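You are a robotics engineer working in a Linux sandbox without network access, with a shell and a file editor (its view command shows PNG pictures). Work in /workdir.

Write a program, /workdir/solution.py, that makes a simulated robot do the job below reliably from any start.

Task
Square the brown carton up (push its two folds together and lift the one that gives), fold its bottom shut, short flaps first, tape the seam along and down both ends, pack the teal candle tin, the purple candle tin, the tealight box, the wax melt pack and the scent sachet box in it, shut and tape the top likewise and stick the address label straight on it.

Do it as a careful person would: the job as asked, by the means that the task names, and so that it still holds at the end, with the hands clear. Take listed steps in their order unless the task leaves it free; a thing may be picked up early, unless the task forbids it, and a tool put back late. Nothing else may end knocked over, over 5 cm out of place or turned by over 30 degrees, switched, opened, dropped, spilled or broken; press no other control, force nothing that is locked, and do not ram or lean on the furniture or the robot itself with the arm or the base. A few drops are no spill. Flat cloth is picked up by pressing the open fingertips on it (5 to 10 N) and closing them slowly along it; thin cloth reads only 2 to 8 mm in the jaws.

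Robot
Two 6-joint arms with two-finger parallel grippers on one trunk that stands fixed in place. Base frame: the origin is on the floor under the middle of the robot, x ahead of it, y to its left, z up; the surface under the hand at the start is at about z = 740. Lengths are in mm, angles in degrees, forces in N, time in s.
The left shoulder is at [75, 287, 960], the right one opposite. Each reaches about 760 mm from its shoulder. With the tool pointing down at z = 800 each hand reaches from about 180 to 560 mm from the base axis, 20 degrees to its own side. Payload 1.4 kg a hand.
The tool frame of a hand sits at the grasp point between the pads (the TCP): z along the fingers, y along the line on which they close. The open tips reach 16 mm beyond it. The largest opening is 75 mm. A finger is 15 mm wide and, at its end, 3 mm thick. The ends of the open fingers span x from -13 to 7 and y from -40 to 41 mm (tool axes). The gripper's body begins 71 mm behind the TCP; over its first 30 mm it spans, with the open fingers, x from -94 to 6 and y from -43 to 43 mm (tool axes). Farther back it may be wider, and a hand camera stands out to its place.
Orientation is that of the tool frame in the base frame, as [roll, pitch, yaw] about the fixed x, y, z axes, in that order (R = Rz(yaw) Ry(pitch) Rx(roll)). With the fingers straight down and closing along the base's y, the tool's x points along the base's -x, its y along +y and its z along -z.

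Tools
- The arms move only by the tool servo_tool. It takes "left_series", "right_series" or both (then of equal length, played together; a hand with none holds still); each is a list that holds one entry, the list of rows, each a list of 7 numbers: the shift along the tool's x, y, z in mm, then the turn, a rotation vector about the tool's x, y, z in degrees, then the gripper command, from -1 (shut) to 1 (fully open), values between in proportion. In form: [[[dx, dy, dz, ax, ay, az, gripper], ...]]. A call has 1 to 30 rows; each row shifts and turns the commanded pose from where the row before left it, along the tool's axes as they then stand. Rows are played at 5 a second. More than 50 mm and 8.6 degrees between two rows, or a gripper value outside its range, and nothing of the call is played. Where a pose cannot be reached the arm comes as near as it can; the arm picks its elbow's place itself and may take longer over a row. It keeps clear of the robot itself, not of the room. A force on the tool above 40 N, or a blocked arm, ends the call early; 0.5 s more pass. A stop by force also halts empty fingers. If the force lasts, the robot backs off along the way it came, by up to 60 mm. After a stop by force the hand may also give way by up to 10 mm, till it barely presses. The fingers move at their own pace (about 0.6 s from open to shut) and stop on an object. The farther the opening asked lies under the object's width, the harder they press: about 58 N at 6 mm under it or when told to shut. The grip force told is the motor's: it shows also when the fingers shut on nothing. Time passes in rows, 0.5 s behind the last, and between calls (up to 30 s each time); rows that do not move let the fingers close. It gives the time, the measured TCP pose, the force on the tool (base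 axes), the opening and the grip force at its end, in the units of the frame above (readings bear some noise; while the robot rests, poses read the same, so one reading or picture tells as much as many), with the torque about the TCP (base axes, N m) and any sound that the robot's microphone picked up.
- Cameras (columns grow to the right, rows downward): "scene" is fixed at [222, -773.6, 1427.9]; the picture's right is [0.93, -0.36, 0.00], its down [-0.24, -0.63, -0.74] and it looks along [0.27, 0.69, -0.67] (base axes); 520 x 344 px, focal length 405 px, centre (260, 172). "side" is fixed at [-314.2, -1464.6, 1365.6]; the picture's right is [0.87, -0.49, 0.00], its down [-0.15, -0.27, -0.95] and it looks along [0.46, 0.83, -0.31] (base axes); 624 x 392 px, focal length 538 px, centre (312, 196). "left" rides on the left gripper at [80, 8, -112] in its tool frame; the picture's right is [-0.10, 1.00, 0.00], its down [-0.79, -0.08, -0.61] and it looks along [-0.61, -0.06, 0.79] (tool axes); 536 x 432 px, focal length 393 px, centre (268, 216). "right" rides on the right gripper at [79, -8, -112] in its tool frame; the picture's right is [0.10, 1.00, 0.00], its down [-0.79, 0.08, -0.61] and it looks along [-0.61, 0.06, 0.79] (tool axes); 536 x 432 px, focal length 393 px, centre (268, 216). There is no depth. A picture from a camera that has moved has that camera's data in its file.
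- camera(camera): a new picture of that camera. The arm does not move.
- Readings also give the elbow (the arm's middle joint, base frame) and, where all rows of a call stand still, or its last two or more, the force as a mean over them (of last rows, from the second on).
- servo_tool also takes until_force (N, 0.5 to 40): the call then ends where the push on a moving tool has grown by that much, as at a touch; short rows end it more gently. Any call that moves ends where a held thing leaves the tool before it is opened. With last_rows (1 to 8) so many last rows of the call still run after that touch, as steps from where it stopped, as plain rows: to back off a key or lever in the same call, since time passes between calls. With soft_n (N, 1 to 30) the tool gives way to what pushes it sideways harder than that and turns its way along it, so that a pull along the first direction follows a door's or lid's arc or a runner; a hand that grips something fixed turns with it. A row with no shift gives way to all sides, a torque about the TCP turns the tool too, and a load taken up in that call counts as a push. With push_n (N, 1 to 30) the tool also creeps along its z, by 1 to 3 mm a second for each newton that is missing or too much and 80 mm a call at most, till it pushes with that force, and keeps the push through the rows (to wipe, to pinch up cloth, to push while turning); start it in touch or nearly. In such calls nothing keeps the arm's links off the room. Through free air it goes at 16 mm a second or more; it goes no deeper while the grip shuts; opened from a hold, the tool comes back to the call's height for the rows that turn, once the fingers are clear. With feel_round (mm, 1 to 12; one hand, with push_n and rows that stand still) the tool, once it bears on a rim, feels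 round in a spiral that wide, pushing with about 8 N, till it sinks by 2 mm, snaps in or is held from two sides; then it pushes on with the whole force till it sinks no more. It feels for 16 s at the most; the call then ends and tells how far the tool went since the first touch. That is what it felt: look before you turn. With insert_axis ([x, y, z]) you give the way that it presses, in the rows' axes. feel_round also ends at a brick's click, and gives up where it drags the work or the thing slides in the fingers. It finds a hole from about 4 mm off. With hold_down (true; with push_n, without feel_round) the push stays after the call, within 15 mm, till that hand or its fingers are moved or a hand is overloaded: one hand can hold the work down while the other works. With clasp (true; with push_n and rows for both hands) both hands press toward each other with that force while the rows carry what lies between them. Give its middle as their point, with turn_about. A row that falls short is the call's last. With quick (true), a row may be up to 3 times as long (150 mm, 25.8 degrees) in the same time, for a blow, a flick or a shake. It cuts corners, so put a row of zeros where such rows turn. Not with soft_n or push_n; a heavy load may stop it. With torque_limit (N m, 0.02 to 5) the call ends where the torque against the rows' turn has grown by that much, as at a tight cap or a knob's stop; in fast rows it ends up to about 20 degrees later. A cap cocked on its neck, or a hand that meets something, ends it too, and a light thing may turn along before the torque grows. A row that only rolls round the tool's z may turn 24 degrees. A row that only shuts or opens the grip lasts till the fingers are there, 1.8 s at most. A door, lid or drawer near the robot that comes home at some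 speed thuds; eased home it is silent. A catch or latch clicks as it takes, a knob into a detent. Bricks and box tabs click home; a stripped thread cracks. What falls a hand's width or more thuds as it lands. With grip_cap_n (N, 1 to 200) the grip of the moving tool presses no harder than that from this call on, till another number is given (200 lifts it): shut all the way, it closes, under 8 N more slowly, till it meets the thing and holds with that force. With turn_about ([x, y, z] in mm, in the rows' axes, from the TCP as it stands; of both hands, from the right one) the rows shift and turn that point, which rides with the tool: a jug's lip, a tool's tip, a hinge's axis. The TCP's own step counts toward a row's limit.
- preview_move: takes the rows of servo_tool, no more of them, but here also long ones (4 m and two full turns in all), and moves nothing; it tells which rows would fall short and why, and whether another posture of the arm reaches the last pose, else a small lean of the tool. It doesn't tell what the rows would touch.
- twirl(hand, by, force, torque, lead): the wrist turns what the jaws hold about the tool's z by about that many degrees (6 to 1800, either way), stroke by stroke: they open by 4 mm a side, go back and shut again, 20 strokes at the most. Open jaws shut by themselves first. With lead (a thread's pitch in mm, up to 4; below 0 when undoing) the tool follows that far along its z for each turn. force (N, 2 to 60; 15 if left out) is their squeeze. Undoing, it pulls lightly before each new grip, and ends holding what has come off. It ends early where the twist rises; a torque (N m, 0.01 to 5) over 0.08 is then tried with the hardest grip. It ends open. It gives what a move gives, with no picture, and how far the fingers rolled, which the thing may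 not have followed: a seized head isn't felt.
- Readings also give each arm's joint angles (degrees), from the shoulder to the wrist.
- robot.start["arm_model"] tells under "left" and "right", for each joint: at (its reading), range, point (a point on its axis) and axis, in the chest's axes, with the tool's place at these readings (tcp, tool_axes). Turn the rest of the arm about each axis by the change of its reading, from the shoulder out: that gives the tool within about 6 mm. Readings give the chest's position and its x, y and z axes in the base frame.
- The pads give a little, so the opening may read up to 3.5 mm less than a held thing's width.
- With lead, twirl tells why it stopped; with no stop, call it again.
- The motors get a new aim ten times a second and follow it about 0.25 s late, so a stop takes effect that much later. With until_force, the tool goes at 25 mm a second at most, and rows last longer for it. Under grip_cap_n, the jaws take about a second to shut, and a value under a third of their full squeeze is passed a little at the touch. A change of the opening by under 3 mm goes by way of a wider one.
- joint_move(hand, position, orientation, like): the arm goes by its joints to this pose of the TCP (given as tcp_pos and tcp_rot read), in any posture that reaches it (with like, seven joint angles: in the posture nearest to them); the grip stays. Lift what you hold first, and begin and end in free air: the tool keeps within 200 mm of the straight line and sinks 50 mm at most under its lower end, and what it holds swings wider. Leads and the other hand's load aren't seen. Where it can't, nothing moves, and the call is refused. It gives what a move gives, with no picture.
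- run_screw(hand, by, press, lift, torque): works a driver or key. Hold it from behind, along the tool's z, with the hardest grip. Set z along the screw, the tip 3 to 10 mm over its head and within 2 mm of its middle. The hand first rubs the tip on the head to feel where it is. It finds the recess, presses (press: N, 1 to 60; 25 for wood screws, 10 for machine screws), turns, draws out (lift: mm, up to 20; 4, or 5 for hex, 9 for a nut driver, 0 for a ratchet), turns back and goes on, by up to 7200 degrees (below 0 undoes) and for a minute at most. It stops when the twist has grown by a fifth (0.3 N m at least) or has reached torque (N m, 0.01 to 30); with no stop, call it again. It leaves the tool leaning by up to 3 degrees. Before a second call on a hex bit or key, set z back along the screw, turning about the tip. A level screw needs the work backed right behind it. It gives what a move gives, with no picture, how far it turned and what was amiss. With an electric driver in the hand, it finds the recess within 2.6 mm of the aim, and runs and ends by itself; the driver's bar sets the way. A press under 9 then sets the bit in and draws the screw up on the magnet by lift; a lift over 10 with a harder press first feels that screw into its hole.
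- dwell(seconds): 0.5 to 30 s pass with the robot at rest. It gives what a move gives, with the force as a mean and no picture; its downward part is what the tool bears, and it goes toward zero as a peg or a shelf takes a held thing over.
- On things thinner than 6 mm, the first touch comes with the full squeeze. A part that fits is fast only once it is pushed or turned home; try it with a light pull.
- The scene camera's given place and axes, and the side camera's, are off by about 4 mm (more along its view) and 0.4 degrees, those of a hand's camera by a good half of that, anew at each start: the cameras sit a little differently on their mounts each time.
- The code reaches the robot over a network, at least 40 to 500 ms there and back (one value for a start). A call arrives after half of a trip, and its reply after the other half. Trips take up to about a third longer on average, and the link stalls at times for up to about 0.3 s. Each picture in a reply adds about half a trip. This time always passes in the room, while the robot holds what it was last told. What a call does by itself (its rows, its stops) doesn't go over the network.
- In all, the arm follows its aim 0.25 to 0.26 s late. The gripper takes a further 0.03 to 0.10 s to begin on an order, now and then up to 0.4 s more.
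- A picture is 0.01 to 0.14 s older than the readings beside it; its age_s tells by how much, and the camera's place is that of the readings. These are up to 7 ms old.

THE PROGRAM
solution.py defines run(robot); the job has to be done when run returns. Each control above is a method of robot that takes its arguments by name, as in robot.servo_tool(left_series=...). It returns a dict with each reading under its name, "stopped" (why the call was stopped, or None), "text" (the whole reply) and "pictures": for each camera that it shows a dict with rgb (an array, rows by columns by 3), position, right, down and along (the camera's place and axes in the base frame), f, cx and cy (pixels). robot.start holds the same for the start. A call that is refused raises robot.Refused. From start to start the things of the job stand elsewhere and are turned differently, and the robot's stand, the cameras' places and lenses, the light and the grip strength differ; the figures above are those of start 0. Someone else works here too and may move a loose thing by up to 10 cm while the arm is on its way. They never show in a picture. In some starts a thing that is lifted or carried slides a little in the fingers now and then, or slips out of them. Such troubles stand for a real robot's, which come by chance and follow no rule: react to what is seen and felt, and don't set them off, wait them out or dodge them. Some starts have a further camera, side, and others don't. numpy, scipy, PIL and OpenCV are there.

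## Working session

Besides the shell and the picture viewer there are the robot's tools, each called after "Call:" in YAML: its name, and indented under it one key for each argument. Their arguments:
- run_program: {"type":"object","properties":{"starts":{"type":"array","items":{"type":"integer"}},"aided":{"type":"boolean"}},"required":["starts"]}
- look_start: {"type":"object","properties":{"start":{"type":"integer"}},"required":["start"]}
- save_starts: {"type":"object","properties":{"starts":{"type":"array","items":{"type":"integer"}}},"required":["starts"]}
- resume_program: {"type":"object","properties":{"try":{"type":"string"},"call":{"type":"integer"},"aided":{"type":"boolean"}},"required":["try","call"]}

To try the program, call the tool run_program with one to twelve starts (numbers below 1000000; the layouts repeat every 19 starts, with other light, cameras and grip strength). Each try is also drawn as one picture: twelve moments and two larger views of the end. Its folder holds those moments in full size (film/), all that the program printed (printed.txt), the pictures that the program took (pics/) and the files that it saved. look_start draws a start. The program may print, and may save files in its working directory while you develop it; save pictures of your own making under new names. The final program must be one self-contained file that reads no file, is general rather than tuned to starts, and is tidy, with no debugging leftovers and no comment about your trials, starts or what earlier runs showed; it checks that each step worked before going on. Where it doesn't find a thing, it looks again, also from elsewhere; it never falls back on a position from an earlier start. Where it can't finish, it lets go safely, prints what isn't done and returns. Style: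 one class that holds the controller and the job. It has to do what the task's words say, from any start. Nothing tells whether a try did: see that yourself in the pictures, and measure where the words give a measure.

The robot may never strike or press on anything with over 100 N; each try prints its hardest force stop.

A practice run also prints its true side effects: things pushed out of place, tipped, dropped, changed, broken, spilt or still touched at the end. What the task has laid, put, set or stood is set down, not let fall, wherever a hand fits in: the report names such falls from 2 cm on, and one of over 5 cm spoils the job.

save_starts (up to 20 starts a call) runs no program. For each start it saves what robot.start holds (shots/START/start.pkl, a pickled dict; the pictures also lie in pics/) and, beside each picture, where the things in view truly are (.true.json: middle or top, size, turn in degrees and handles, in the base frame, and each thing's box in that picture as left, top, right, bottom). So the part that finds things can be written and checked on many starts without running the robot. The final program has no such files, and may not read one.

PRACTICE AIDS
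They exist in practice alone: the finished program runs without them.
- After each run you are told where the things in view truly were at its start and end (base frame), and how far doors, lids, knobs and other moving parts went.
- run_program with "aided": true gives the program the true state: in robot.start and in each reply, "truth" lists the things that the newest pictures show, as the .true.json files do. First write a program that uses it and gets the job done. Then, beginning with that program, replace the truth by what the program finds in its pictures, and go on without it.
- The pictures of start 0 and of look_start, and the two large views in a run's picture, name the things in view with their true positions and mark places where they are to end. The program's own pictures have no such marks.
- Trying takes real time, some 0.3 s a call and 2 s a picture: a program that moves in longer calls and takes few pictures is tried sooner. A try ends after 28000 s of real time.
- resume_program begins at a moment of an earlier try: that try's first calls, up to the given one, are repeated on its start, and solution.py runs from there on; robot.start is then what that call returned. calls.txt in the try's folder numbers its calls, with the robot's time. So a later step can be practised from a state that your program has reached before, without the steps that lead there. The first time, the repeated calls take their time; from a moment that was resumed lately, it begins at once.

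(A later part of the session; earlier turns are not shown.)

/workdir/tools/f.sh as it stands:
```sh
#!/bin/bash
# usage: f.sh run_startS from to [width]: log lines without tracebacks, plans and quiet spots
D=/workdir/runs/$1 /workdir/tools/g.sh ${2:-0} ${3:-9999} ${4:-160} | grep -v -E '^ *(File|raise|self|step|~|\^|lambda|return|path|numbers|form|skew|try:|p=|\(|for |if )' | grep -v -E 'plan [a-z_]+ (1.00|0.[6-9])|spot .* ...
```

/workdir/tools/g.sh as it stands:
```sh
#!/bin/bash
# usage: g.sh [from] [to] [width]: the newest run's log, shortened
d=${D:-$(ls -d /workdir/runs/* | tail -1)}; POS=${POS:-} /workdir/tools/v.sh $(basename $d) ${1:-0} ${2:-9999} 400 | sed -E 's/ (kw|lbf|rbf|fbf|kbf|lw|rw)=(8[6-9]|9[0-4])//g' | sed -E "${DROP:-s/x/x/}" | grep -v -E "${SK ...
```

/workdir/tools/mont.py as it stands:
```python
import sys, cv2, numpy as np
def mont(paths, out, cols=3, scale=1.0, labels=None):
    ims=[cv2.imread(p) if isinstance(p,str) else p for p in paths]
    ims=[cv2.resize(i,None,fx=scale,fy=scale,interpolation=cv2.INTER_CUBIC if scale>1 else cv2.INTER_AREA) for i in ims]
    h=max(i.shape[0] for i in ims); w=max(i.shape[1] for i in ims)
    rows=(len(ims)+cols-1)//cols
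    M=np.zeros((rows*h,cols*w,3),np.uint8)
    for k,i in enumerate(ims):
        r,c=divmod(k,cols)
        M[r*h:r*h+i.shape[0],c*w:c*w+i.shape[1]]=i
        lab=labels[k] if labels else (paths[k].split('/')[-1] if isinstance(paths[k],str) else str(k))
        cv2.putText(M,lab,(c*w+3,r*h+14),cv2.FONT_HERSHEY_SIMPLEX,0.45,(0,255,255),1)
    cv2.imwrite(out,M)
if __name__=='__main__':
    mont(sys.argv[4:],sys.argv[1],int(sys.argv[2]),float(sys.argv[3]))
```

```bash
cd /workdir; POS='s/x/x/' tools/f.sh 102_start15 540 611 330 | sed -E 's/ [cstw]\([^)]*\)y-?[0-9]+t[0-9]+//g; s/ +/ /g' | cut -c1-260; for s in 0 4 8 12; do echo == $s;  sed -n '/##### scent/,/##### shut2/p' runs/102_start$s/log.txt | grep -E 'held|let go|plan' | sed -E 's/ [cstw]\([^)]*\)y-?[0-9]+t[0-9]+//g; s/ [LR]\([^)]*\)\([^)]*\)//g; s/ [klr]w=[0-9]+//g; s/ +/ /g' | cut -c1-200; done; grep ' roll ' runs/102_start14/log.txt | tail -16 | sed -E 's/ [LR]\([^)]*\)\([^)]*\)//g; s/ [a-z]{2,3}=[0-9]+//g' | cut -c1-150; ls runs/102_start14/*.jpg | tail -12 | tr '\n' ' '
```

```text
540 shown scent sachet box 1440.0 R(371 -163 945)(0 0 -2) C(435 -145 792)y-59t90 ftf=5
##### scent call 540 t 1089.1 wall ser:29/201/63s cam:7/0/6s serF:4/10/9s cpu 2s
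 STOP 551 stopped in row 2 (left hand): the force on the tool passed its limit at 42 N (the readings are from after the stop); the commanded pose is now the measured one
 STOP 553 stopped in row 4 (left hand): the force on the tool passed its limit at 41 N (the readings are from after the stop); the commanded pose is now the measured one
 STOP 554 stopped in row 9 (left hand): the force on the tool passed its limit at 41 N (the readings are from after the stop); the commanded pose is now the measured one
 STOP 556 stopped in row 4 (left hand): the force on the tool passed its limit at 40 N (the readings are from after the stop); the commanded pose is now the measured one
 STOP 557 stopped in row 10 (left hand): the force on the tool passed its limit at 43 N (the readings are from after the stop); the commanded pose is now the measured one
 STOP 559 stopped in row 4 (right hand): the arm was blocked (hand on something outside); the commanded pose is now the measured one
 STOP 560 stopped in row 12 (right hand): the force on the tool passed its limit at 41 N (the readings are from after the stop); the commanded pose is now the measured one
 STOP 562 stopped in row 4 (right hand): the force on the tool passed its limit at 41 N (the readings are from after the stop); the commanded pose is now the measured one
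 STOP 563 stopped in row 13 (right hand): the force on the tool passed its limit at 45 N (the readings are from after the stop); the commanded pose is now the measured one
 STOP 564 stopped in row 13 (right hand): the arm was blocked (hand on something outside); the commanded pose is now the measured one
 STOP 565 stopped in row 13 (right hand): the arm was blocked (hand on something outside); the commanded pose is now the measured one
 STOP 566 stopped in row 13 (right hand): the force on the tool passed its limit at 44 N (the readings are from after the stop); the commanded pose is now the measured one
 STOP 567 stopped in row 14 (right hand): the force on the tool passed its limit at 45 N (the readings are from after the stop); the commanded pose is now the measured one
 STOP 568 stopped in row 14 (right hand): the force on the tool passed its limit at 43 N (the readings are from after the stop); the commanded pose is now the measured one
568 held [[22.0, 42.9, 0.0, 0.0, 0.0, 0.0, 0.0, 0.0], [22.4, 34.8, 0.0, 0.0, 0.0, 0.0, 0.0, 0.0]] L(351 -92 822)(-0 1 -0) R(543 -264 885)(-0 -0 6) C(428 -155 792)y-48t90 ftf=5
 STOP 570 stopped in row 12 (right hand): the force on the tool passed its limit at 44 N (the readings are from after the stop); the commanded pose is now the measured one
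570 let go L(345 -87 817)(0 0 -0) R(535 -263 880)(2 -2 3) C(419 -154 792)y-49t90 ftf=5
587 held [[7.0, 17.4, 18.6, 19.7, 19.0, 13.6, 15.6, 17.2]] L(350 -84 816)(1 1 0) R(333 -155 849)(-1 -0 3) C(431 -148 792)y-52t90 ftf=5 ktf=84
589 let go L(350 -84 816)(0 2 -0) R(247 -205 944)(0 0 -0) C(431 -148 792)y-52t90 ftf=5 ktf=50
590 let go L(344 -37 937)(2 -2 -1) R(247 -205 944)(0 1 -0) C(452 -169 792)y-56t90 ftf=5 ktf=49
##### near2 call 590 t 1221.4 wall ser:47/322/140s cam:1/0/1s dwe:2/115/26s cpu 3s
594 spot carton (389 -215 -57) moved (18 -27 1) 0.86 0.83 err (-0 -3 -1)
609 held [[3.4, 8.2, 5.4, 9.0, 10.2, 10.6, 10.5, 9.2]] L(412 -212 852)(1 2 7) R(319 -263 837)(-1 -4 0) C(449 -172 792)y-57t90 ftf=87 ktf=49
611 let go L(487 -163 945)(-4 2 -0) R(302 -281 946)(0 -1 -1) C(449 -172 792)y-57t90 ftf=51 ktf=49
##### shut2 call 611 t 1273.1 wall ser:18/123/40s cam:2/0/2s dwe:1/40/9s cpu 1s
== 0
576 plan folding 0.60 [-28. -54. 66. -0. -39. 17. 12. -4. 26.] 1.7s
595 held [[14.8, 13.9, 14.5, 14.4, 17.8, 14.3, 7.0, 7.2], [5.4, 4.3, 4.0, 7.3, 9.1, 5.8, 10.9, 10.9]] C(450 -91 792)y-54t90 fbf=90 kbf=90 ltf=104 rbf=90 rtf=150
597 let go C(450 -91 792)y-54t90 fbf=90 kbf=90 lbf=90 ltf=105 rtf=92
597 plan folding 1.00 [ 60. -20. 10. -15. 0. 10. 15. 10. 10.] 0.4s
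609 held [[3.1, 4.9, 8.4, 8.2, 8.0, 7.7, 6.5, 5.5]] C(455 -87 792)y-54t90 fbf=90 ktf=81 lbf=90 ltf=110 rtf=91
611 let go C(455 -87 792)y-54t90 fbf=90 kbf=90 ktf=47 lbf=90 ltf=110 rtf=91
612 let go C(455 -87 792)y-54t90 kbf=90 ktf=46 lbf=90 ltf=84 rtf=91
612 plan folding 0.90 [ 3. -24. 36. -8. -64. -16. 25. 20. 5.] 0.8s
631 held [[7.0, 7.6, 9.4, 9.0, 3.1, 5.2, 3.9, 4.3]] C(449 -92 792)y-53t90 fbf=90 ftf=88 kbf=90 ktf=45 ltf=90 rtf=91
633 let go C(449 -92 792)y-53t90 fbf=90 ftf=52 ktf=45 ltf=88 rtf=91
== 4
703 plan folding 0.53 [-28. -51. 60. -0. -34. 15. 13. 14. 29.] 1.7s
723 held [[26.2, 26.5, 30.2, 27.4, 27.7, 20.5, 16.6, 10.8], [5.7, 3.7, 3.1, 2.7, 6.2, 4.2, 3.4, 9.7]] C(461 -106 792)y-53t90 fbf=90 kbf=90 ltf=100 rbf=90 rtf=152
725 let go C(461 -106 792)y-53t90 fbf=90 kbf=90 lbf=90 ltf=100 rtf=93
725 plan folding 1.00 [ 66. -17. 17. -7. 1. 6. 31. 14. 9.] 0.4s
741 held [[2.1, 3.4, 10.1, 10.2, 10.3, 9.7, 5.5, 3.9]] C(475 -94 792)y-53t90 fbf=90 ktf=84 lbf=90 ltf=104 rtf=93
743 let go C(474 -94 792)y-53t90 fbf=90 ktf=49 lbf=90 ltf=104 rtf=93
744 let go C(466 -92 792)y-49t90 kbf=90 ktf=47 lbf=90 ltf=84 rtf=92
744 plan folding 0.94 [ 12. -2. 25. -33. -71. -22. 25. 7. 22.] 0.3s
763 held [[3.8, 8.5, 9.8, 2.0, 4.6, 4.6, 4.4, 4.9]] C(463 -99 792)y-49t90 fbf=90 ftf=88 kbf=90 ktf=46 ltf=90 rtf=92
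765 let go C(463 -99 792)y-49t90 fbf=90 ftf=47 kbf=90 ktf=46 ltf=88 rtf=92
765 plan folding 0.95 [ 30. -11. 21. -47. -28. -1. 50. 10. 27.] 0.3s
778 held [[1.9, 1.1, 1.7, 0.5, 1.0, 3.6, 4.4, 4.8]] C(463 -99 792)y-49t90 ftf=88 kbf=90 ktf=46 lbf=90 ltf=90 rtf=92
780 let go C(463 -99 792)y-49t90 fbf=90 ftf=50 kbf=90 ktf=46 ltf=88 rtf=92
780 plan folding 1.00 [ 40. -14. 22. -34. -41. -15. 40. -6. 18.] 0.3s
792 held [[0.9, 1.4, 3.0, 5.0, 7.8, 9.3, 9.7, 10.6]] C(463 -99 792)y-49t90 ftf=89 kbf=90 ktf=46 lbf=90 ltf=90 rtf=92
794 let go C(463 -99 792)y-49t90 fbf=90 ftf=52 kbf=90 ktf=46 ltf=88 rtf=92
== 8
645 plan folding 0.63 [-28. -53. 64. -0. -42. 14. 15. 3. 37.] 1.8s
663 held [[0.9, 0.8, 1.0, 2.0, 5.8, 3.7, 17.6, 18.0], [6.0, 7.5, 5.4, 4.5, 2.3, 1.1, 15.3, 21.9]] C(453 -114 792)y-49t90 fbf=90 kbf=90 ltf=83 rbf=90 rtf=126
665 let go C(454 -114 792)y-49t90 fbf=90 lbf=90 ltf=84 rtf=76
665 plan folding 1.00 [ 56. -9. 18. -29. 10. 10. 18. 6. -2.] 0.4s
685 held [[14.5, 8.3, 9.8, 11.3, 13.6, 9.6, 6.9, 11.9]] C(476 -90 792)y-43t90 fbf=90 kbf=90 ktf=76 lbf=90 ltf=93
687 let go C(476 -90 792)y-43t90 fbf=90 kbf=90 ktf=43 lbf=90 ltf=93
688 let go C(464 -101 792)y-40t90 kbf=90 ktf=43 lbf=90 ltf=88 rtf=84
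688 plan folding 0.99 [ 2. -98. 60. 6. -51. -11. 31. 41. -20.] 0.4s
691 plan folding 0.98 [ 12. -25. 36. -13. -8. 28. 41. 37. 17.] 0.3s
711 held [[11.8, 11.2, 6.4, 5.3, 3.5, 3.0, 3.4, 4.6]] C(458 -89 792)y-37t90 fbf=90 ftf=90 kbf=90 ktf=42 ltf=90 rtf=90
713 let go C(458 -89 792)y-37t90 fbf=90 ftf=52 ktf=42 ltf=87 rtf=88
== 12
568 plan folding 0.61 [-28. -60. 64. -0. -46. 14. 14. 10. 32.] 1.9s
586 held [[6.5, 7.8, 18.5, 13.5, 7.8, 3.3, 5.4, 9.3], [6.1, 6.2, 5.1, 4.5, 8.1, 4.9, 7.8, 4.4]] C(450 -113 792)y-60t90 fbf=90 kbf=90 ltf=107 rbf=90 rtf=141
588 let go C(450 -113 792)y-60t90 fbf=90 kbf=90 lbf=90 ltf=111 rtf=86
588 plan folding 1.00 [ 60. -16. 19. -16. -18. 10. 29. 19. 11.] 0.4s
600 held [[13.5, 11.8, 14.9, 15.1, 14.9, 12.4, 9.8, 7.0]] C(456 -109 792)y-59t90 fbf=90 ktf=81 lbf=90 ltf=114 rtf=89
602 let go C(456 -109 792)y-59t90 fbf=90 kbf=90 ktf=47 lbf=90 ltf=114 rtf=87
603 let go C(456 -109 792)y-59t90 kbf=90 ktf=46 lbf=90 ltf=86 rtf=87
603 plan folding 0.91 [-27. -34. 43. -36. -54. -23. 36. 46. 10.] 1.2s
612 plan folding 1.00 [-10. -28. 50. -50. -43. -25. 46. 14. -19.] 0.4s
629 held [[3.0, 6.8, 7.8, 5.6, 5.8, 6.0, 6.1, 6.0]] C(451 -117 792)y-62t90 fbf=90 ftf=90 kbf=90 ktf=46 ltf=90 rtf=90
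631 let go C(451 -117 792)y-62t90 fbf=90 ftf=52 ktf=46 ltf=88 rtf=87
377 roll [-85.    7.   68.    0.    6.5] [-81.   0.   7.] [ 0.9 -0.9  3.9] rip C(335 -240 866)y-61t90 G(313 -25 1027)t90
378 roll [-95.    7.   68.    0.    6.5] [-92.   2.   7.] [ 1.  -1.6  2.8] rip C(335 -240 866)y-61t90 G(308 -15 1028)t90
379 roll [-100.     7.    68.     0.     6.5] [-98.   1.   7.] [ 1.6 -1.1  3.1]  C(335 -240 866)y-61t90 G(304 -11 1028)t90
380 roll [-105.     7.    68.     0.     6.5] [-117.    5.  -10.] [ 0.1 -0.8 -3.8]  C(335 -240 866)y-61t90 G(298 2 1019)t91
381 roll [-117.   -13.    68.     0.5] [-114.   -0.  -14.] [-0.8  0.3 -2.6]  C(335 -240 866)y-61t90 G(295 6 1006)t90
382 roll [-117.   -18.    68.     5.5] [-111.   -2.  -15.] [-4.   0.4 -2.2] rip C(335 -240 866)y-61t90 G(293 6 1003)t90
383 roll [-110.5  -38.    68.     5.5] [-108.    0.  -31.] [-8.1 -1.4 -1.5] rip C(337 -241 866)y-60t90 G(295 5 987)t91
384 roll [-108.   -58.    68.     5.5] [-105.    2.  -54.] [-7.2 -0.6 -2. ] rip C(341 -244 866)y-59t90 G(298 3 965)t91
385 roll [-105.5  -78.    68.     5.5] [-105.    2.  -75.] [-8.1 -1.1 -0.4]  C(341 -244 866)y-59t90 G(298 2 944)t91
386 roll [-105.1  -78.    56.     6.3] [-105.    3.  -75.] [-11.9   0.9  -4.6]  C(342 -245 866)y-58t90 G(310 -19 966)t91
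387 roll [-105.1  -78.    50.     6.3] [-106.    2.  -74.] [-9.6  2.1 -4.6]  C(342 -245 866)y-58t90 G(316 -30 975)t91
388 roll [-105.1  -78.    44.     6.3] [-105.    2.  -73.] [-8.8  0.6 -3.4]  C(342 -246 866)y-58t90 G(322 -43 984)t91
389 roll [-105.1  -78.    38.     6.3] [-104.    2.  -70.] [-8.9 -0.6 -1.1]  C(346 -249 866)y-57t90 G(328 -55 992)t91
390 roll [-105.1  -78.    32.     6.3] [-109.    7.  -66.] [-12.2  -0.4   2.4]  C(349 -250 866)y-56t90 G(336 -66 1001)t92
391 roll [-105.1  -78.    26.     6.3] [-112.   11.  -60.] [-11.6   1.1   4. ]  C(353 -252 866)y-55t90 G(342 -79 1010)t94
392 roll [-105.1  -78.    20.     6.3] [-116.   16.  -54.] [-9.  -1.3  4.5]  C(353 -252 866)y-55t90 G(349 -92 1017)t95
runs/102_start14/v314_right.jpg runs/102_start14/v326_right.jpg runs/102_start14/v328_scene.jpg runs/102_start14/v331_scene.jpg runs/102_start14/v339_right.jpg runs/102_start14/v408_scene.jpg runs/102_start14/v416_scene.jpg runs/102_start14/v420_scene.jpg runs/102_start14/v430_scene.jpg runs/102_start14/v433_scene.jpg runs/102_start14/v448_right.jpg runs/102_start14/v462_right.jpg 
```

```bash
cd /workdir; for s in 0 4 5 8 12 14 15; do echo "== $s"; grep -E 'snap|tape contrast|taped|seam|roller' runs/102_start$s/log.txt | head -14 | sed -E 's/ [cstw]\([^)]*\)y-?[0-9]+t[0-9]+//g; s/ [LR]\([^)]*\)\([^)]*\)//g; s/ [a-z]{2,3}=-?[0-9]+//g; s/ +/ /g' | grep -v '^ sound' | cut -c1-150; done; python3 tools/mont.py view/a.png 2 1.2 runs/102_start14/v408_scene.jpg runs/102_start14/v433_scene.jpg runs/102_start14/s44*_scene.jpg runs/102_start14/s44*_left.jpg
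```

```text
== 0
270 seam 2.5 0.3 0.104 0.006 C(330 -199 866)y-54t90
282 roller -1.5 40.6 C(330 -198 866)y-54t90 G(511 -316 1080)t89
321 roll [-112.6 -79. 38. 6.3] [-107. -1. -68.] [-10.1 -0.5 -0.4] snap C(346 -210 866)y-49t90 G(298 -28 994)t91
323 taped C(345 -211 866)y-49t90 G(271 5 988)t89
340 tape contrast [28 28 28 28 28 28 28 28 28 28 28 27 27] [11 10 10 10 9 10 10] [32 32 33 33 32 32 31] C(345 -211 866)y-49t90
395 tape contrast [ 0 -1 3 1 1 0 2 0 0 0 0 0 1] C(457 -106 792)y-57t90
658 seam 2.5 0.3 0.109 0.007 C(506 -165 792)y-64t90
670 roller 5.5 37.6 C(506 -165 792)y-64t90 G(524 -380 1006)t85
673 roller 2.5 38.3 C(506 -165 792)y-64t90 G(528 -379 1006)t85
680 roll [112.3 -44. 0. -5.5] [111. -3. -44.] [ 6.3 0.8 -5.5] snap, ri C(506 -165 792)y-64t90 G(524 -350 940)t85
711 roll [-119.5 -70.2 68. 6.3] [-120. 2. -66.] [-7. 0.5 -0.2] snap, ri C(506 -165 792)y-64t90 G(345 13 881)t88
715 roll [-119.7 -70.2 38. 6.3] [-121. 2. -64.] [-11. 1.5 -3.6] snap C(506 -165 792)y-64t90 G(373 -43 924)t88
== 4
340 seam 0.0 -0.3 0.118 0.006 C(341 -201 866)y-54t90
355 roller 6.5 36.0 C(341 -201 866)y-54t90 G(518 -321 1073)t88
357 roller 0.5 37.0 C(341 -201 866)y-54t90 G(522 -320 1075)t88
404 taped C(349 -209 866)y-51t90 G(273 2 982)t89
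423 tape contrast [29 29 28 28 28 28 28 28 27 27 27 27 27] [13 12 12 12 12 12 12] [34 34 33 33 33 32 33] C(349 -209 866)y-51t90
479 tape contrast [ 4 7 -1 0 4 6 4 -1 -1 0 0 0 0] C(461 -107 792)y-56t90
820 seam -2.0 -0.9 0.126 0.005 C(510 -163 792)y-66t90
833 roller 14.5 36.9 C(510 -163 792)y-66t90 G(512 -384 1001)t84
837 roller 2.5 37.0 C(510 -163 792)y-66t90 G(525 -378 998)t84
844 roll [110.4 -44. 0. -5.5] [110. -2. -44.] [ 5.8 0.3 -6.3] snap, ri C(510 -163 792)y-66t90 G(522 -347 936)t85
876 roll [-122.4 -69.6 68. 6.3] [-122. 3. -61.] [-6.6 -1.5 -1.4] snap, ri C(510 -163 792)y-66t90 G(353 21 884)t88
880 roll [-122.5 -69.6 38. 6.3] [-123. 0. -61.] [-9.3 1.5 -2.4] snap C(510 -163 792)y-66t90 G(380 -36 925)t87
== 5
319 seam 1.0 -1.7 0.105 0.006 C(330 -196 867)y-55t90
344 seam 2.0 -1.7 0.097 0.005 C(331 -199 866)y-55t90
355 roller -13.5 32.7 C(331 -199 866)y-55t90 G(516 -318 1076)t92
358 roller -1.5 32.3 C(331 -199 866)y-55t90 G(504 -323 1077)t93
406 taped C(356 -217 866)y-46t90 G(270 -7 984)t92
424 tape contrast [31 31 30 30 30 30 30 30 31 31 30 30 31] [31 30 30 30 30 29 28] [33 34 34 34 34 33 34] C(356 -217 866)y-46t90
462 tape contrast [ 0 -1 0 4 4 4 1 3 1 0 0 0 0] C(479 -99 792)y-57t90
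== 8
326 seam 4.0 -1.4 0.106 0.007 C(334 -200 866)y-53t90
339 roller -6.5 36.8 C(334 -200 866)y-53t90 G(518 -309 1076)t91
342 roller -0.5 36.0 C(334 -200 866)y-53t90 G(513 -312 1077)t91
390 taped C(355 -215 866)y-47t90 G(263 3 978)t91
408 tape contrast [27 27 27 27 28 28 28 28 28 28 28 28 28] [10 10 10 9 9 9 9] [35 31 34 34 34 34 34] C(355 -215 866)y-47t90
445 tape contrast [-1 6 4 1 0 -2 -3 -3 -1 3 2 0 0] C(439 -121 792)y-53t90
738 seam 3.0 -1.1 0.11 0.006 C(503 -156 792)y-61t90
749 roller -14.5 35.9 C(503 -156 792)y-60t90 G(537 -360 1002)t93
752 roller -1.5 36.0 C(503 -156 792)y-60t90 G(525 -365 1003)t93
759 roll [114.6 -44. 0. -5.5] [114. 1. -42.] [ 5.1 0.6 -5.7] snap, ri C(503 -156 792)y-60t90 G(513 -344 941)t94
794 roll [-119.1 -68.2 38. 6.3] [-116. 2. -58.] [-10.8 0.3 -3.6] snap C(508 -157 792)y-57t90 G(347 -54 926)t93
796 taped C(508 -157 792)y-57t90 G(323 -18 921)t91
== 12
231 seam 0.5 0.3 0.116 0.006 C(335 -209 866)y-54t90
244 roller 3.5 39.9 C(335 -209 866)y-54t90 G(504 -326 1079)t90
287 taped C(344 -216 866)y-52t90 G(269 0 985)t90
304 tape contrast [30 30 30 30 30 30 30 31 30 31 30 30 33] [33 30 29 28 27 25 24] [31 32 32 32 32 32 31] C(344 -216 866)y-52t90
360 tape contrast [-1 -1 -2 0 2 3 1 4 5 1 0 0 0] C(466 -121 792)y-57t90
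658 seam -0.5 0.0 0.12 0.005 C(512 -170 792)y-66t90
671 roller 7.5 37.9 C(512 -170 792)y-66t90 G(512 -381 1006)t87
674 roller 1.5 37.2 C(512 -170 792)y-66t90 G(520 -379 1007)t87
680 roll [115.9 -44. 0. -5.5] [116. 0. -45.] [ 5.6 -0.8 -6. ] snap, ri C(512 -170 792)y-66t90 G(518 -354 942)t88
710 roll [-116.1 -72.8 68. 6.3] [-116. 0. -71.] [-6.2 -1.5 -2.8] snap, ri C(512 -170 792)y-66t90 G(353 14 877)t89
714 roll [-116.2 -72.8 38. 6.3] [-117. 3. -65.] [-9.6 2. -2.3] snap C(512 -170 792)y-66t90 G(380 -43 924)t90
716 taped C(512 -170 792)y-66t90 G(359 -9 918)t88
== 14
337 seam 0.5 0.6 0.108 0.005 C(335 -240 866)y-61t90
351 roller 1.5 36.4 C(335 -240 866)y-61t90 G(493 -368 1079)t89
394 taped C(352 -252 866)y-55t90 G(298 -27 983)t89
414 tape contrast [30 30 30 30 30 30 30 30 30 30 30 30 31] [31 30 30 30 30 30 30] [28 30 30 30 29 29 29] C(352 -252 866)y-55t90
== 15
221 seam 9.5 -0.6 0.099 0.005 C(318 -234 866)y-59t90
234 roller -11.5 36.8 C(317 -234 866)y-59t90 G(491 -359 1082)t91
238 roller -1.5 36.0 C(317 -234 866)y-59t90 G(480 -363 1082)t91
284 taped C(339 -258 866)y-54t90 G(271 -24 982)t91
302 tape contrast [30 30 30 30 29 30 30 30 30 30 30 30 32] [34 33 30 30 30 30 30] [31 31 32 32 32 32 32] C(339 -258 866)y-54t90
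339 tape contrast [-1 -1 -2 -2 0 -1 0 -1 -1 1 -1 -1 0] C(498 -133 792)y-62t90
638 seam 16.0 2.6 0.011 0.003 C(480 -183 792)y-60t90
653 roller -70.5 0.0 G(540 -389 998)t84
 self.align_roller()
 File "/workdir/packer.py", line 1979, in align_roller
682 seam 13.5 2.6 0.011 0.004
697 roller -70.5 0.0 G(513 -385 1000)t86
 self.align_roller()
```

View /workdir/view/a.png

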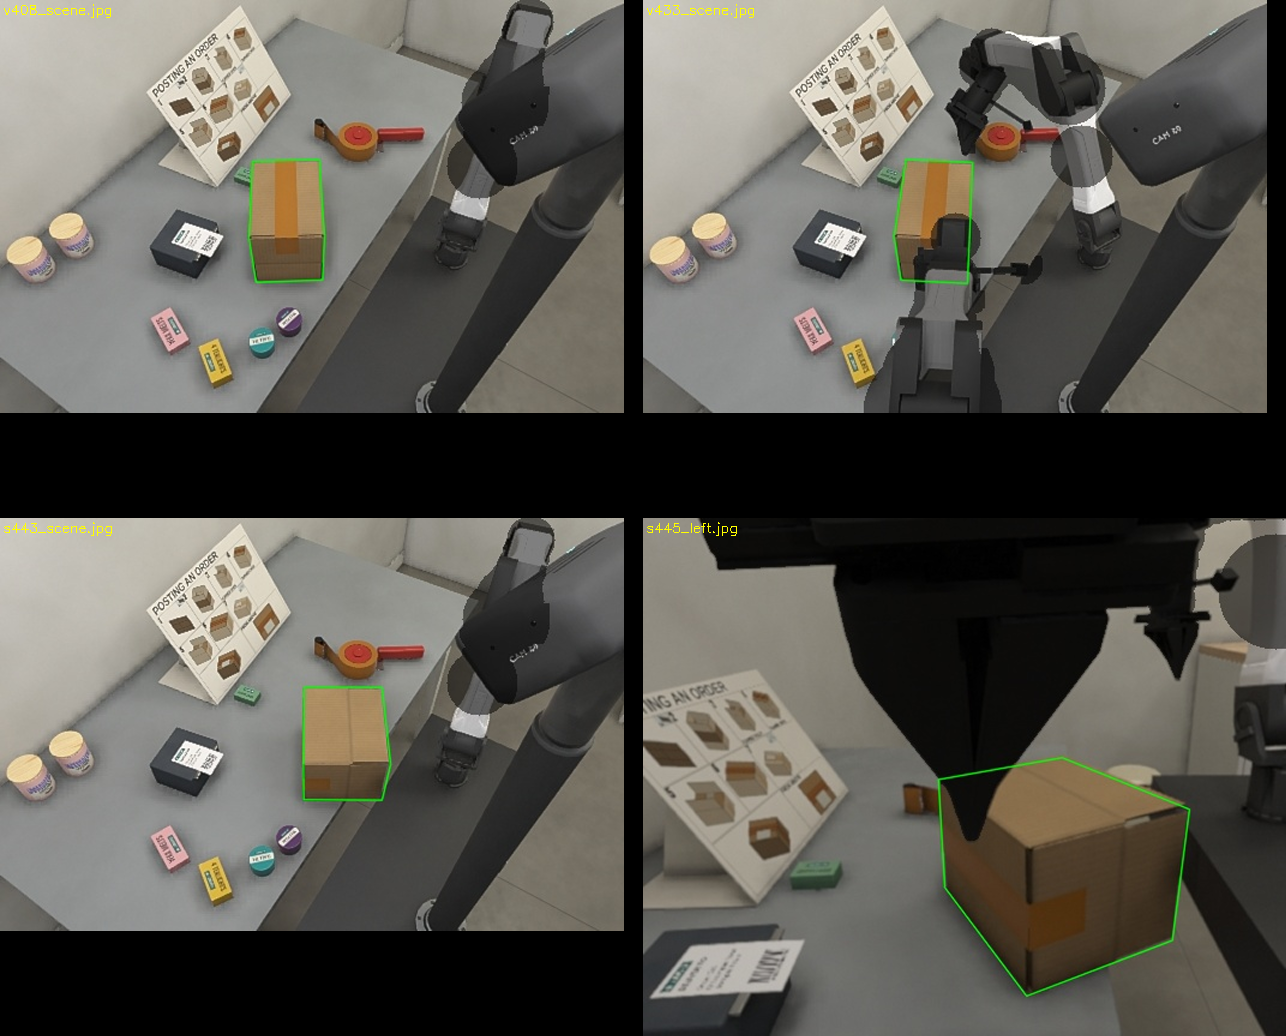

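```bash
cd /workdir; for s in 0 4 5 8 12 14 15; do echo "== $s"; sed -n '/##### tape call/,/##### upright/p' runs/102_start$s/log.txt | grep -E 'shoved|released|inspect|plan shove' | sed -E 's/ [a-z]{2,3}=-?[0-9]+//g; s/\)\([^)]*\)/)/g; s/ +/ /g; s/\[[0-9. ]*\] L/L/' | cut -c1-140| tail -6; done; for s in 0 4 8 12; do grep 'tape contrast' runs/102_start$s/log.txt | tail -1 | cut -c1-130; done; ls runs/102_start0/pics | tr '\n' ' '; ls runs/102_start0/film
```

```text
== 0
352 released L(313 -32 896) R(487 -287 898) C(339 -200 866)y-55t90
355 plan shove 0.96 [42. 4. 4. 37. -4. 32.] 0.2s
365 shoved 6.1 L(341 -65 872) R(468 -245 875) C(430 -139 895)y-55t180
366 released L(319 -30 932) R(492 -283 936) C(430 -140 895)y-55t180
372 inspect (180, 153, 90) [ 404.1 -168.6 -54.6 -1.8] [0.9 0.9 0.9 0.9 0.6 0.6 0.6 0.6] C(430 -140 895)y-55t180
391 inspect (153, 179, 90) [ 394.3 -150.6 -56.4 -2.4] [0.4 0.6 1. 1. 1. 1. ] C(457 -106 792)y-57t90
== 4
435 released L(314 -32 898) R(486 -287 899) C(339 -201 866)y-54t90
438 plan shove 1.00 [ 39. 6. -11. 36. -7. 30.] 0.3s
448 shoved 6.5 L(340 -65 872) R(466 -245 875) C(438 -134 895)y-57t180
449 released L(319 -29 930) R(491 -284 935) C(438 -133 895)y-57t180
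455 inspect (180, 153, 90) [ 407.2 -164.5 -56.4 -1.8] [0.9 0.9 0.9 0.9 0.6 0.7 0.6 0.7] C(438 -133 895)y-57t180
475 inspect (153, 179, 90) [ 395.1 -156.5 -55.5 -2.1] [0.5 0.5 0.5 0.5 1. 1. 1. 1. ] C(461 -107 792)y-56t90
== 5
437 shoved 1.8 L(339 -70 842) R(461 -248 843) C(336 -194 879)y-55t95
438 released L(314 -34 897) R(483 -287 897) C(332 -197 866)y-55t90
441 plan shove 0.98 [39. -3. 10. 38. -3. 32.] 0.2s
451 shoved 1.8 L(342 -68 877) R(466 -244 875) C(432 -129 876)y-54t128
452 released L(316 -32 933) R(491 -283 934) C(479 -99 792)y-57t90
458 inspect (153, 179, 90) [ 414.5 -148.7 -58.3 -4.3] [0.4 0.6 0.9 0.9 0.9 0.9] C(479 -99 792)y-57t90
== 8
420 shoved 3.8 L(337 -70 841) R(463 -247 843) C(340 -194 875)y-54t93
421 released L(315 -33 897) R(485 -286 897) C(337 -195 866)y-54t90
424 plan shove 1.00 [ 48. 4. -11. 35. -7. 30.] 0.2s
434 shoved 3.0 L(343 -65 872) R(465 -244 876) C(431 -132 849)y-57t113
435 released L(317 -29 931) R(490 -283 938) C(439 -121 792)y-53t90
441 inspect (153, 179, 90) [ 377.3 -171.9 -53.7 -1.9] [0.3 0.6 0.5 1. 1. 1. ] C(439 -121 792)y-53t90
== 12
318 released L(317 -34 895) R(486 -285 899) C(345 -207 866)y-55t90
321 plan shove 0.98 [42. -9. -4. 37. 4. 35.] 0.2s
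330 shoved 6.6 L(341 -66 872) R(467 -246 874) C(440 -142 895)y-57t180
331 released L(318 -30 931) R(492 -284 937) C(440 -143 895)y-57t180
337 inspect (180, 153, 90) [ 406.9 -166.7 -56.7 1.4] [0.8 0.8 0.8 0.8 0.6 0.6] C(440 -143 895)y-57t180
356 inspect (153, 179, 90) [ 399.6 -161.6 -56.6 0.1] [0.5 0.6 0.5 0.6 0.9 0.9 0.9 0.9] C(466 -121 792)y-57t90
== 14
426 shoved 6.4 L(336 -118 843) R(445 -309 842) C(338 -252 873)y-60t92
427 released L(313 -81 896) R(469 -348 900) C(335 -252 866)y-60t90
430 plan shove 0.98 [40. 6. 12. 37. -7. 32.] 0.2s
439 shoved 7.9 L(338 -116 874) R(453 -306 875) C(437 -195 898)y-60t147
440 released L(316 -77 931) R(472 -346 935) C(338 -250 895)y-58t180
446 inspect (180, 153, 90) [ 294.9 -275.5 -57.9 -1.2] [0.1 0.2 0.9 0.9 0.2 0.1] C(338 -250 895)y-58t180
== 15
314 shoved 1.9 L(335 -106 840) R(446 -291 841) C(319 -231 873)y-60t92
315 released L(313 -67 896) R(468 -328 898) C(316 -232 866)y-60t90
318 plan shove 0.93 [42. -7. -6. 35. -6. 32.] 0.2s
328 shoved 2.4 L(340 -102 874) R(450 -288 875) C(428 -170 881)y-62t132
329 released L(317 -66 933) R(473 -328 936) C(498 -133 792)y-62t90
335 inspect (153, 179, 90) [ 434.5 -169.4 -64.1 -3.4] [0.5 0.5 0.5 0.5 0.9 0.8 0.9 0.9] C(498 -133 792)y-62t90
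736 tape contrast [27 27 27 27 27 27 27 27 27 27 27 27 27] [19 18 19 19 18 19 20] [27 27 27 26 26 26 26] R(447 -402 924)(1 -0 0) C
902 tape contrast [28 28 28 27 27 27 27 27 27 27 27 27 27] [19 19 19 20 19 19 19] [26 26 26 26 26 26 26] R(462 -395 949)(-3 1 -1) 
814 tape contrast [27 26 27 27 27 28 28 27 27 27 28 27 27] [17 17 17 17 17 18 18] [29 25 29 28 28 27 27] R(463 -397 926)(-3 1 -2) 
735 tape contrast [30 30 30 30 30 30 30 30 30 30 30 30 34] [33 31 30 30 30 29 30] [29 29 28 29 28 27 27] R(446 -407 930)(-2 0 -0) 
000_left.json 000_left.png 000_right.json 000_right.png 000_scene.json 000_scene.png 000_side.json 000_side.png 004_scene.json 004_scene.png 006_left.json 006_left.png 009_left.json 009_left.png 013_left.json 013_left.png 016_left.json 016_left.png 018_left.json 018_left.png 021_left.json 021_left.png 025_right.json 025_right.png 028_right.json 028_right.png 030_right.json 030_right.png 033_right.json 033_right.png 035_right.json 035_right.png 038_right.json 038_right.png 042_left.json 042_left.png 046_left.json 046_left.png 064_left.json 064_left.png 069_right.json 069_right.png 087_right.json 087_right.png 091_left.json 091_left.png 107_left.json 107_left.png 110_scene.json 110_scene.png 112_scene.json 112_scene.png 132_scene.json 132_scene.png 135_scene.json 135_scene.png 138_right.json 138_right.png 141_scene.json 141_scene.png 192_scene.json 192_scene.png 196_scene.json 196_scene.png 211_scene.json 211_scene.png 213_left.json 213_left.png 218_scene.json 218_scene.png 241_scene.json 241_scene.png 263_scene.json 263_scene.png 281_right.json 281_right.png 296_right.json 296_right.png 298_scene.json 298_scene.png 301_scene.json 301_scene.png 306_left.json 306_left.png 308_right.json 308_right.png 319_left.json 319_left.png 374_scene.json 374_scene.png 376_left.json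 376_left.png 378_scene.json 378_scene.png 380_right.json 380_right.png 382_scene.json 382_scene.png 385_scene.json 385_scene.png 395_scene.json 395_scene.png 398_scene.json 398_scene.png 409_scene.json 409_scene.png 411_left.json 411_left.png 415_scene.json 415_scene.png 428_scene.json 428_scene.png 430_left.json 430_left.png 433_left.json 433_left.png 435_scene.json 435_scene.png 438_right.json 438_right.png 445_scene.json 445_scene.png 450_scene.json 450_scene.png 451_right.json 451_right.png 461_right.json 461_right.png 464_right.json 464_right.png 469_scene.json 469_scene.png 472_scene.json 472_scene.png 473_right.json 473_right.png 483_right.json 483_right.png 485_right.json 485_right.png 488_left.json 488_left.png 503_left.json 503_left.png 507_right.json 507_right.png 509_right.json 509_right.png 511_scene.json 511_scene.png 521_scene.json 521_scene.png 526_scene.json 526_scene.png 527_right.json 527_right.png 533_right.json 533_right.png 536_left.json 536_left.png 550_left.json 550_left.png 555_right.json 555_right.png 561_scene.json 561_scene.png 564_scene.json 564_scene.png 565_right.json 565_right.png 571_right.json 571_right.png 575_left.json 575_left.png 577_left.json 577_left.png 591_left.json 591_left.png 596_right.json 596_right.png 602_scene.json 602_scene.png 607_scene.json 607_scene.png 608_right.json 608_right.png 619_right.json 619_right.png 622_scene.json 622_scene.png 659_scene.json 659_scene.png 680_scene.json 680_scene.png 683_scene.json 683_scene.png 694_scene.json 694_scene.png 697_scene.json 697_scene.png 702_left.json 702_left.png 704_right.json 704_right.png 714_left.json 714_left.png 717_left.json 717_left.png 774_scene.json 774_scene.png 776_left.json 776_left.png 778_scene.json 778_scene.png 781_right.json 781_right.png 784_scene.json 784_scene.png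 786_left.json 786_left.png 788_scene.json 788_scene.png 798_scene.json 798_scene.png 800_right.json 800_right.png 812_right.json 812_right.png 827_right.json 827_right.png 829_right.json 829_right.png 845_right.json 845_right.png 00_0s.png
01_104s.png
02_227s.png
03_480s.png
04_624s.png
05_783s.png
06_1047s.png
07_1151s.png
08_1274s.png
09_1361s.png
10_1533s.png
11_1650s.png
```

```bash
cd /workdir; for s in 0 5 8 15; do echo "== $s"; sed -n '/##### shut call/,/##### tape call/p' runs/102_start$s/log.txt | grep -E 'hold_aside| roll |snap' | sed -E 's/ [a-z]{2,3}=-?[0-9]+//g; s/ R\([^)]*\)\([^)]*\)//; s/ G\(.*//; s/\. / /g; s/\.\]/]/g; s/ +/ /g' | sed -n '/hold_aside/,$p' | awk 'NR==1||NR==2||NR>7' | cut -c1-130; done
```

```text
== 0
298 plan hold_aside 1.00 [-24 -37 34 -38] 0.5s
302 roll [25 8.7 23.5 0 6.5] [26 -1 8] [1.5 0.9 2.8] rip, rip L(425 -98 913)(0 -1 23) C(330 -198 866)y-54t90
308 roll [-95 6 68 0 6.5] [-93 3 6] [ 2.8 -1.2 0.8] L(425 -98 913)(-1 0 23) C(330 -198 866)y-54t90
309 roll [-100 6 68 0 6.5] [-99 2 6] [1.8 0.6 1.4] rip L(425 -98 913)(-1 -0 22) C(330 -198 866)y-54t90
310 roll [-105 6 68 0 6.5] [-105 2 6] [ 3 -0.2 1.6] L(425 -98 913)(-1 0 22) C(330 -198 866)y-54t90
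311 roll [-110 6 68 0 6.5] [-109 2 6] [ 2.4 -0 1.1] L(425 -98 913)(0 1 22) C(330 -198 866)y-54t90
312 roll [-115 6 68 0 6.5] [-130 6 -14] [ 2 -0.6 -2.7] L(425 -98 913)(-1 1 23) C(330 -198 866)y-54t90
313 roll [-130 -14 68 0.5] [-128 -2 -12] [ 1.6 -0.2 -4.9] L(425 -98 913)(-1 0 23) C(330 -198 866)y-54t90
314 roll [-130 -19 68 5.5] [-120 -6 -10] [-3.1 0 -3.9] rip L(425 -98 913)(-0 1 22) C(330 -198 866)y-54t90
315 roll [-120.3 -39 68 5.5] [-113 -1 -27] [-5.7 -1 -2.3] rip L(430 -99 913)(0 0 22) C(339 -201 866)y-52t90
316 roll [-113.1 -59 68 5.5] [-113 4 -49] [-9.2 -0.4 -0.7] rip L(430 -99 913)(-1 0 21) C(339 -201 866)y-52t90
317 roll [-112.6 -79 68 5.5] [-113 4 -70] [-8.5 0.2 -0.8] L(430 -99 913)(0 -0 21) C(339 -201 866)y-52t90
318 roll [-112.6 -79 56 6.3] [-113 3 -71] [-9.4 1.8 -3.2] L(430 -99 913)(-1 0 21) C(338 -202 866)y-52t90
319 roll [-112.6 -79 50 6.3] [-113 3 -70] [-7.5 2.2 -3.6] L(430 -100 913)(-2 0 22) C(338 -203 866)y-52t90
320 roll [-112.6 -79 44 6.3] [-113 3 -70] [-8.5 3.6 -3.6] L(430 -100 913)(-2 0 22) C(338 -203 866)y-52t90
 sound 321 snap
321 roll [-112.6 -79 38 6.3] [-107 -1 -68] [-10.1 -0.5 -0.4] snap L(433 -101 913)(-0 -2 20) C(346 -210 866)y-49t90
== 5
376 plan hold_aside 1.00 [-33 -28 29 -34] 0.4s
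380 roll [25 13.5 23.5 0 6.5] [28 -2 13] [-1.3 -0.2 1.8] rip L(430 -96 911)(-1 1 25) C(330 -198 866)y-55t90
386 roll [-95 8.2 68 0 6.5] [-93 4 8] [ 2.9 -0.7 1.3] rip L(430 -96 911)(-2 2 24) C(331 -198 866)y-55t90
387 roll [-100 8.2 68 0 6.5] [-97 3 8] [-0.3 -0.4 2.3] L(430 -96 911)(-1 2 24) C(331 -198 866)y-55t90
388 roll [-105 8.2 68 0 6.5] [-103 2 9] [ 2.8 -0.8 1.6] rip L(430 -96 911)(-2 2 25) C(331 -198 866)y-55t90
389 roll [-110 8.2 68 0 6.5] [-108 1 9] [ 1.5 -1.9 1.6] L(430 -96 911)(-2 1 24) C(331 -198 866)y-55t90
390 roll [-115 8.2 68 0 6.5] [-113 -0 9] [ 3 -1.1 0.7] L(430 -96 911)(-2 2 24) C(331 -198 866)y-55t90
391 roll [-120 8.2 68 0 6.5] [-119 0 8] [ 1.5 -1 1.9] L(430 -96 911)(-1 2 24) C(331 -198 866)y-55t90
392 roll [-125 8.2 68 0 6.5] [-140 5 -12] [ 2.7 -2.7 -3.7] L(430 -96 911)(-2 3 24) C(331 -198 866)y-55t90
393 roll [-140.2 -11.8 68 0.5] [-136 -3 -9] [ 0.2 0.6 -6.2] L(430 -96 911)(-2 1 24) C(331 -198 866)y-55t90
394 roll [-140.2 -16.8 68 5.5] [-128 -8 -8] [-2.9 0.9 -2.2] rip L(429 -97 911)(-3 2 24) C(331 -198 866)y-55t90
395 roll [-128 -36.8 68 5.5] [-117 -2 -23] [-5.2 -1.1 -2.2] rip L(436 -100 911)(0 -0 21) C(343 -206 866)y-52t90
396 roll [-116.8 -56.8 68 5.5] [-112 1 -48] [-6.5 -0.4 -3.2] rip L(438 -101 911)(1 -2 20) C(349 -210 866)y-50t90
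397 roll [-112.4 -76.8 68 5.5] [-111 3 -69] [-8.8 -2 -0.5] L(439 -101 911)(0 -1 19) C(350 -211 866)y-50t90
398 roll [-110.8 -76.8 56 6.3] [-110 2 -69] [-9.6 1 -2.4] L(440 -102 911)(1 -1 20) C(352 -213 866)y-49t90
399 roll [-110.8 -76.8 50 6.3] [-110 2 -70] [-9.7 -0.6 -2.3] L(440 -102 911)(0 -1 19) C(352 -213 866)y-49t90
400 roll [-110.8 -76.8 44 6.3] [-109 1 -70] [-7.1 0.4 -3.6] L(440 -102 911)(0 -1 19) C(352 -214 866)y-49t90
401 roll [-110.8 -76.8 38 6.3] [-106 3 -67] [-11.3 -0.8 -1.4] L(442 -102 911)(1 -3 18) C(358 -217 866)y-47t90
402 roll [-110.8 -76.8 32 6.3] [-110 8 -62] [-11.4 -1.2 1.5] L(444 -102 911)(1 -3 18) C(362 -218 866)y-46t90
403 roll [-110.8 -76.8 26 6.3] [-116 13 -57] [-12 -1.1 3.5] L(445 -102 911)(2 -2 19) C(362 -218 866)y-46t90
404 roll [-110.8 -76.8 20 6.3] [-118 18 -48] [-12.3 -3 5.2] L(445 -102 911)(2 -2 18) C(362 -218 866)y-46t90
 sound 408 snap
== 8
360 plan hold_aside 1.00 [-27 -25 24 -39] 0.5s
364 roll [25 15.5 23.5 0 6.5] [29 1 15] [0.7 0.1 1.6] rip L(430 -99 914)(-1 1 23) C(334 -200 866)y-52t90
370 roll [-95 10 68 0 6.5] [-90 2 10] [2.2 1.1 0.5] rip L(430 -99 914)(-1 1 24) C(334 -200 866)y-52t90
371 roll [-100 10 68 0 6.5] [-96 1 10] [ 2.1 -1.3 1.3] L(430 -99 914)(-1 1 23) C(334 -200 866)y-52t90
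372 roll [-105 10 68 0 6.5] [-102 2 10] [ 1.8 -1.3 -0.3] rip L(430 -99 914)(-1 1 24) C(334 -200 866)y-52t90
373 roll [-110 10 68 0 6.5] [-108 1 10] [ 2.3 -1.3 2.6] L(430 -99 914)(-2 2 23) C(334 -200 866)y-52t90
374 roll [-115 10 68 0 6.5] [-112 1 10] [ 2.6 -1.3 0.8] L(430 -99 914)(-1 2 23) C(334 -200 866)y-52t90
375 roll [-120 10 68 0 6.5] [-116 1 10] [ 1.6 -1 1.6] L(430 -99 914)(-1 1 24) C(334 -200 866)y-52t90
376 roll [-125 10 68 0 6.5] [-137 5 -12] [ 1.5 -1.8 -3.6] L(430 -99 914)(-1 2 23) C(334 -200 866)y-52t90
377 roll [-137.4 -10 68 0.5] [-133 -2 -12] [ 0.9 -1 -3.2] L(430 -99 914)(-1 2 25) C(334 -200 866)y-52t90
378 roll [-137.4 -15 68 5.5] [-127 -5 -11] [-5.3 -0.2 -2.1] rip L(430 -99 914)(-1 1 22) C(334 -200 866)y-52t90
379 roll [-127 -35 68 5.5] [-123 1 -28] [-9.1 -1.5 -0.4] rip L(432 -99 914)(0 0 22) C(338 -202 866)y-52t90
380 roll [-123.1 -55 68 5.5] [-120 3 -49] [-7.6 -1.4 -0.5] rip L(434 -101 914)(0 -0 22) C(341 -205 866)y-51t90
381 roll [-120 -75 68 5.5] [-120 5 -70] [-9.6 -1.5 -0.6] L(434 -101 914)(0 0 21) C(341 -205 866)y-51t90
382 roll [-120 -75 56 6.3] [-117 2 -70] [-9.2 2.5 -3.6] L(436 -102 914)(0 -1 22) C(346 -210 866)y-49t90
383 roll [-120 -75 50 6.3] [-116 2 -69] [-9.7 -0 -1.7] L(436 -102 914)(-0 -1 21) C(346 -210 866)y-49t90
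384 roll [-120 -75 44 6.3] [-116 1 -70] [-8.9 1.9 -3 ] L(436 -102 914)(0 1 21) C(346 -210 866)y-49t90
385 roll [-120 -75 38 6.3] [-112 0 -69] [-11 1.4 -3.3] L(438 -103 914)(0 -1 20) C(351 -213 866)y-47t90
386 roll [-120 -75 32 6.3] [-116 6 -64] [-11.6 -0 1 ] L(440 -103 914)(-0 -0 20) C(354 -215 866)y-47t90
387 roll [-120 -75 26 6.3] [-121 12 -58] [-13.1 -1.2 4.4] L(440 -103 914)(0 -0 20) C(355 -215 866)y-47t90
388 roll [-120 -75 20 6.3] [-126 17 -51] [-11.5 -1.5 5.7] L(440 -103 914)(0 -0 21) C(355 -215 866)y-47t90
 sound 392 snap
== 15
255 plan hold_aside 1.00 [-39 -31 33 -36] 0.4s
259 roll [25 9.9 23.5 0 6.5] [31 3 10] [0.6 1 3 ] rip L(429 -130 914)(-0 -1 21) C(318 -234 866)y-59t90
265 roll [-95 6.4 68 0 6.5] [-90 3 6] [ 3.6 -0.6 1.3] rip L(430 -130 914)(-1 -0 22) C(318 -233 866)y-59t90
266 roll [-100 6.4 68 0 6.5] [-96 2 6] [1.3 0.2 2.7] L(430 -130 914)(-1 -0 21) C(318 -233 866)y-59t90
267 roll [-105 6.4 68 0 6.5] [-101 1 7] [ 3.1 -1.3 1.4] rip L(430 -130 914)(-1 0 22) C(318 -233 866)y-59t90
268 roll [-110 6.4 68 0 6.5] [-105 1 6] [ 2.3 -0.4 2 ] L(430 -130 914)(-1 -0 21) C(318 -233 866)y-59t90
269 roll [-115 6.4 68 0 6.5] [-111 3 7] [ 3 -0.9 0.4] L(430 -130 914)(-1 0 22) C(318 -233 866)y-59t90
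270 roll [-120 6.4 68 0 6.5] [-133 8 -13] [ 0.6 -0.8 -1.6] L(430 -130 914)(-1 1 21) C(318 -233 866)y-59t90
271 roll [-133 -13.6 68 0.5] [-128 -2 -14] [ 2 -0.3 -3.5] L(430 -130 914)(-1 -0 22) C(318 -233 866)y-59t90
272 roll [-133 -18.6 68 5.5] [-124 -6 -13] [-5.3 -0.1 -2.9] rip L(430 -130 914)(-1 0 19) C(318 -233 866)y-59t90
273 roll [-123.7 -38.6 68 5.5] [-119 0 -35] [-7 -1.4 -1.7] rip L(430 -130 913)(-0 -1 21) C(322 -238 866)y-58t90
274 roll [-119.4 -58.6 68 5.5] [-117 2 -57] [-6.4 -1.3 -2.3] rip L(430 -130 913)(-0 -1 21) C(324 -241 866)y-57t90
275 roll [-116.7 -78.6 68 5.5] [-117 2 -79] [-7.8 -1.1 -1.2] L(430 -130 913)(-0 -1 22) C(324 -241 866)y-57t90
276 roll [-117 -78.6 56 6.3] [-114 3 -75] [-9.3 -0.1 -5.1] L(431 -130 913)(-2 0 20) C(327 -244 866)y-56t90
277 roll [-117 -78.6 50 6.3] [-114 2 -73] [-9.4 1 -2.4] L(431 -130 913)(-1 0 21) C(326 -244 866)y-56t90
278 roll [-117 -78.6 44 6.3] [-113 2 -71] [-8.3 1.9 -2.9] L(431 -130 913)(-0 -0 20) C(326 -244 866)y-56t90
279 roll [-117 -78.6 38 6.3] [-110 1 -69] [-10.5 -2 -0.8] L(431 -130 913)(-1 -0 20) C(330 -248 866)y-56t90
280 roll [-117 -78.6 32 6.3] [-109 4 -66] [-10.8 0.5 0.4] L(431 -131 913)(-0 -0 20) C(334 -254 866)y-55t90
281 roll [-117 -78.6 26 6.3] [-110 8 -62] [-12.3 -0.1 1.9] L(432 -131 913)(-1 -0 21) C(339 -258 866)y-54t90
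282 roll [-117 -78.6 20 6.3] [-116 13 -55] [-9.2 0.9 3.8] L(432 -131 913)(-1 1 21) C(340 -257 866)y-54t90
 sound 286 snap
```

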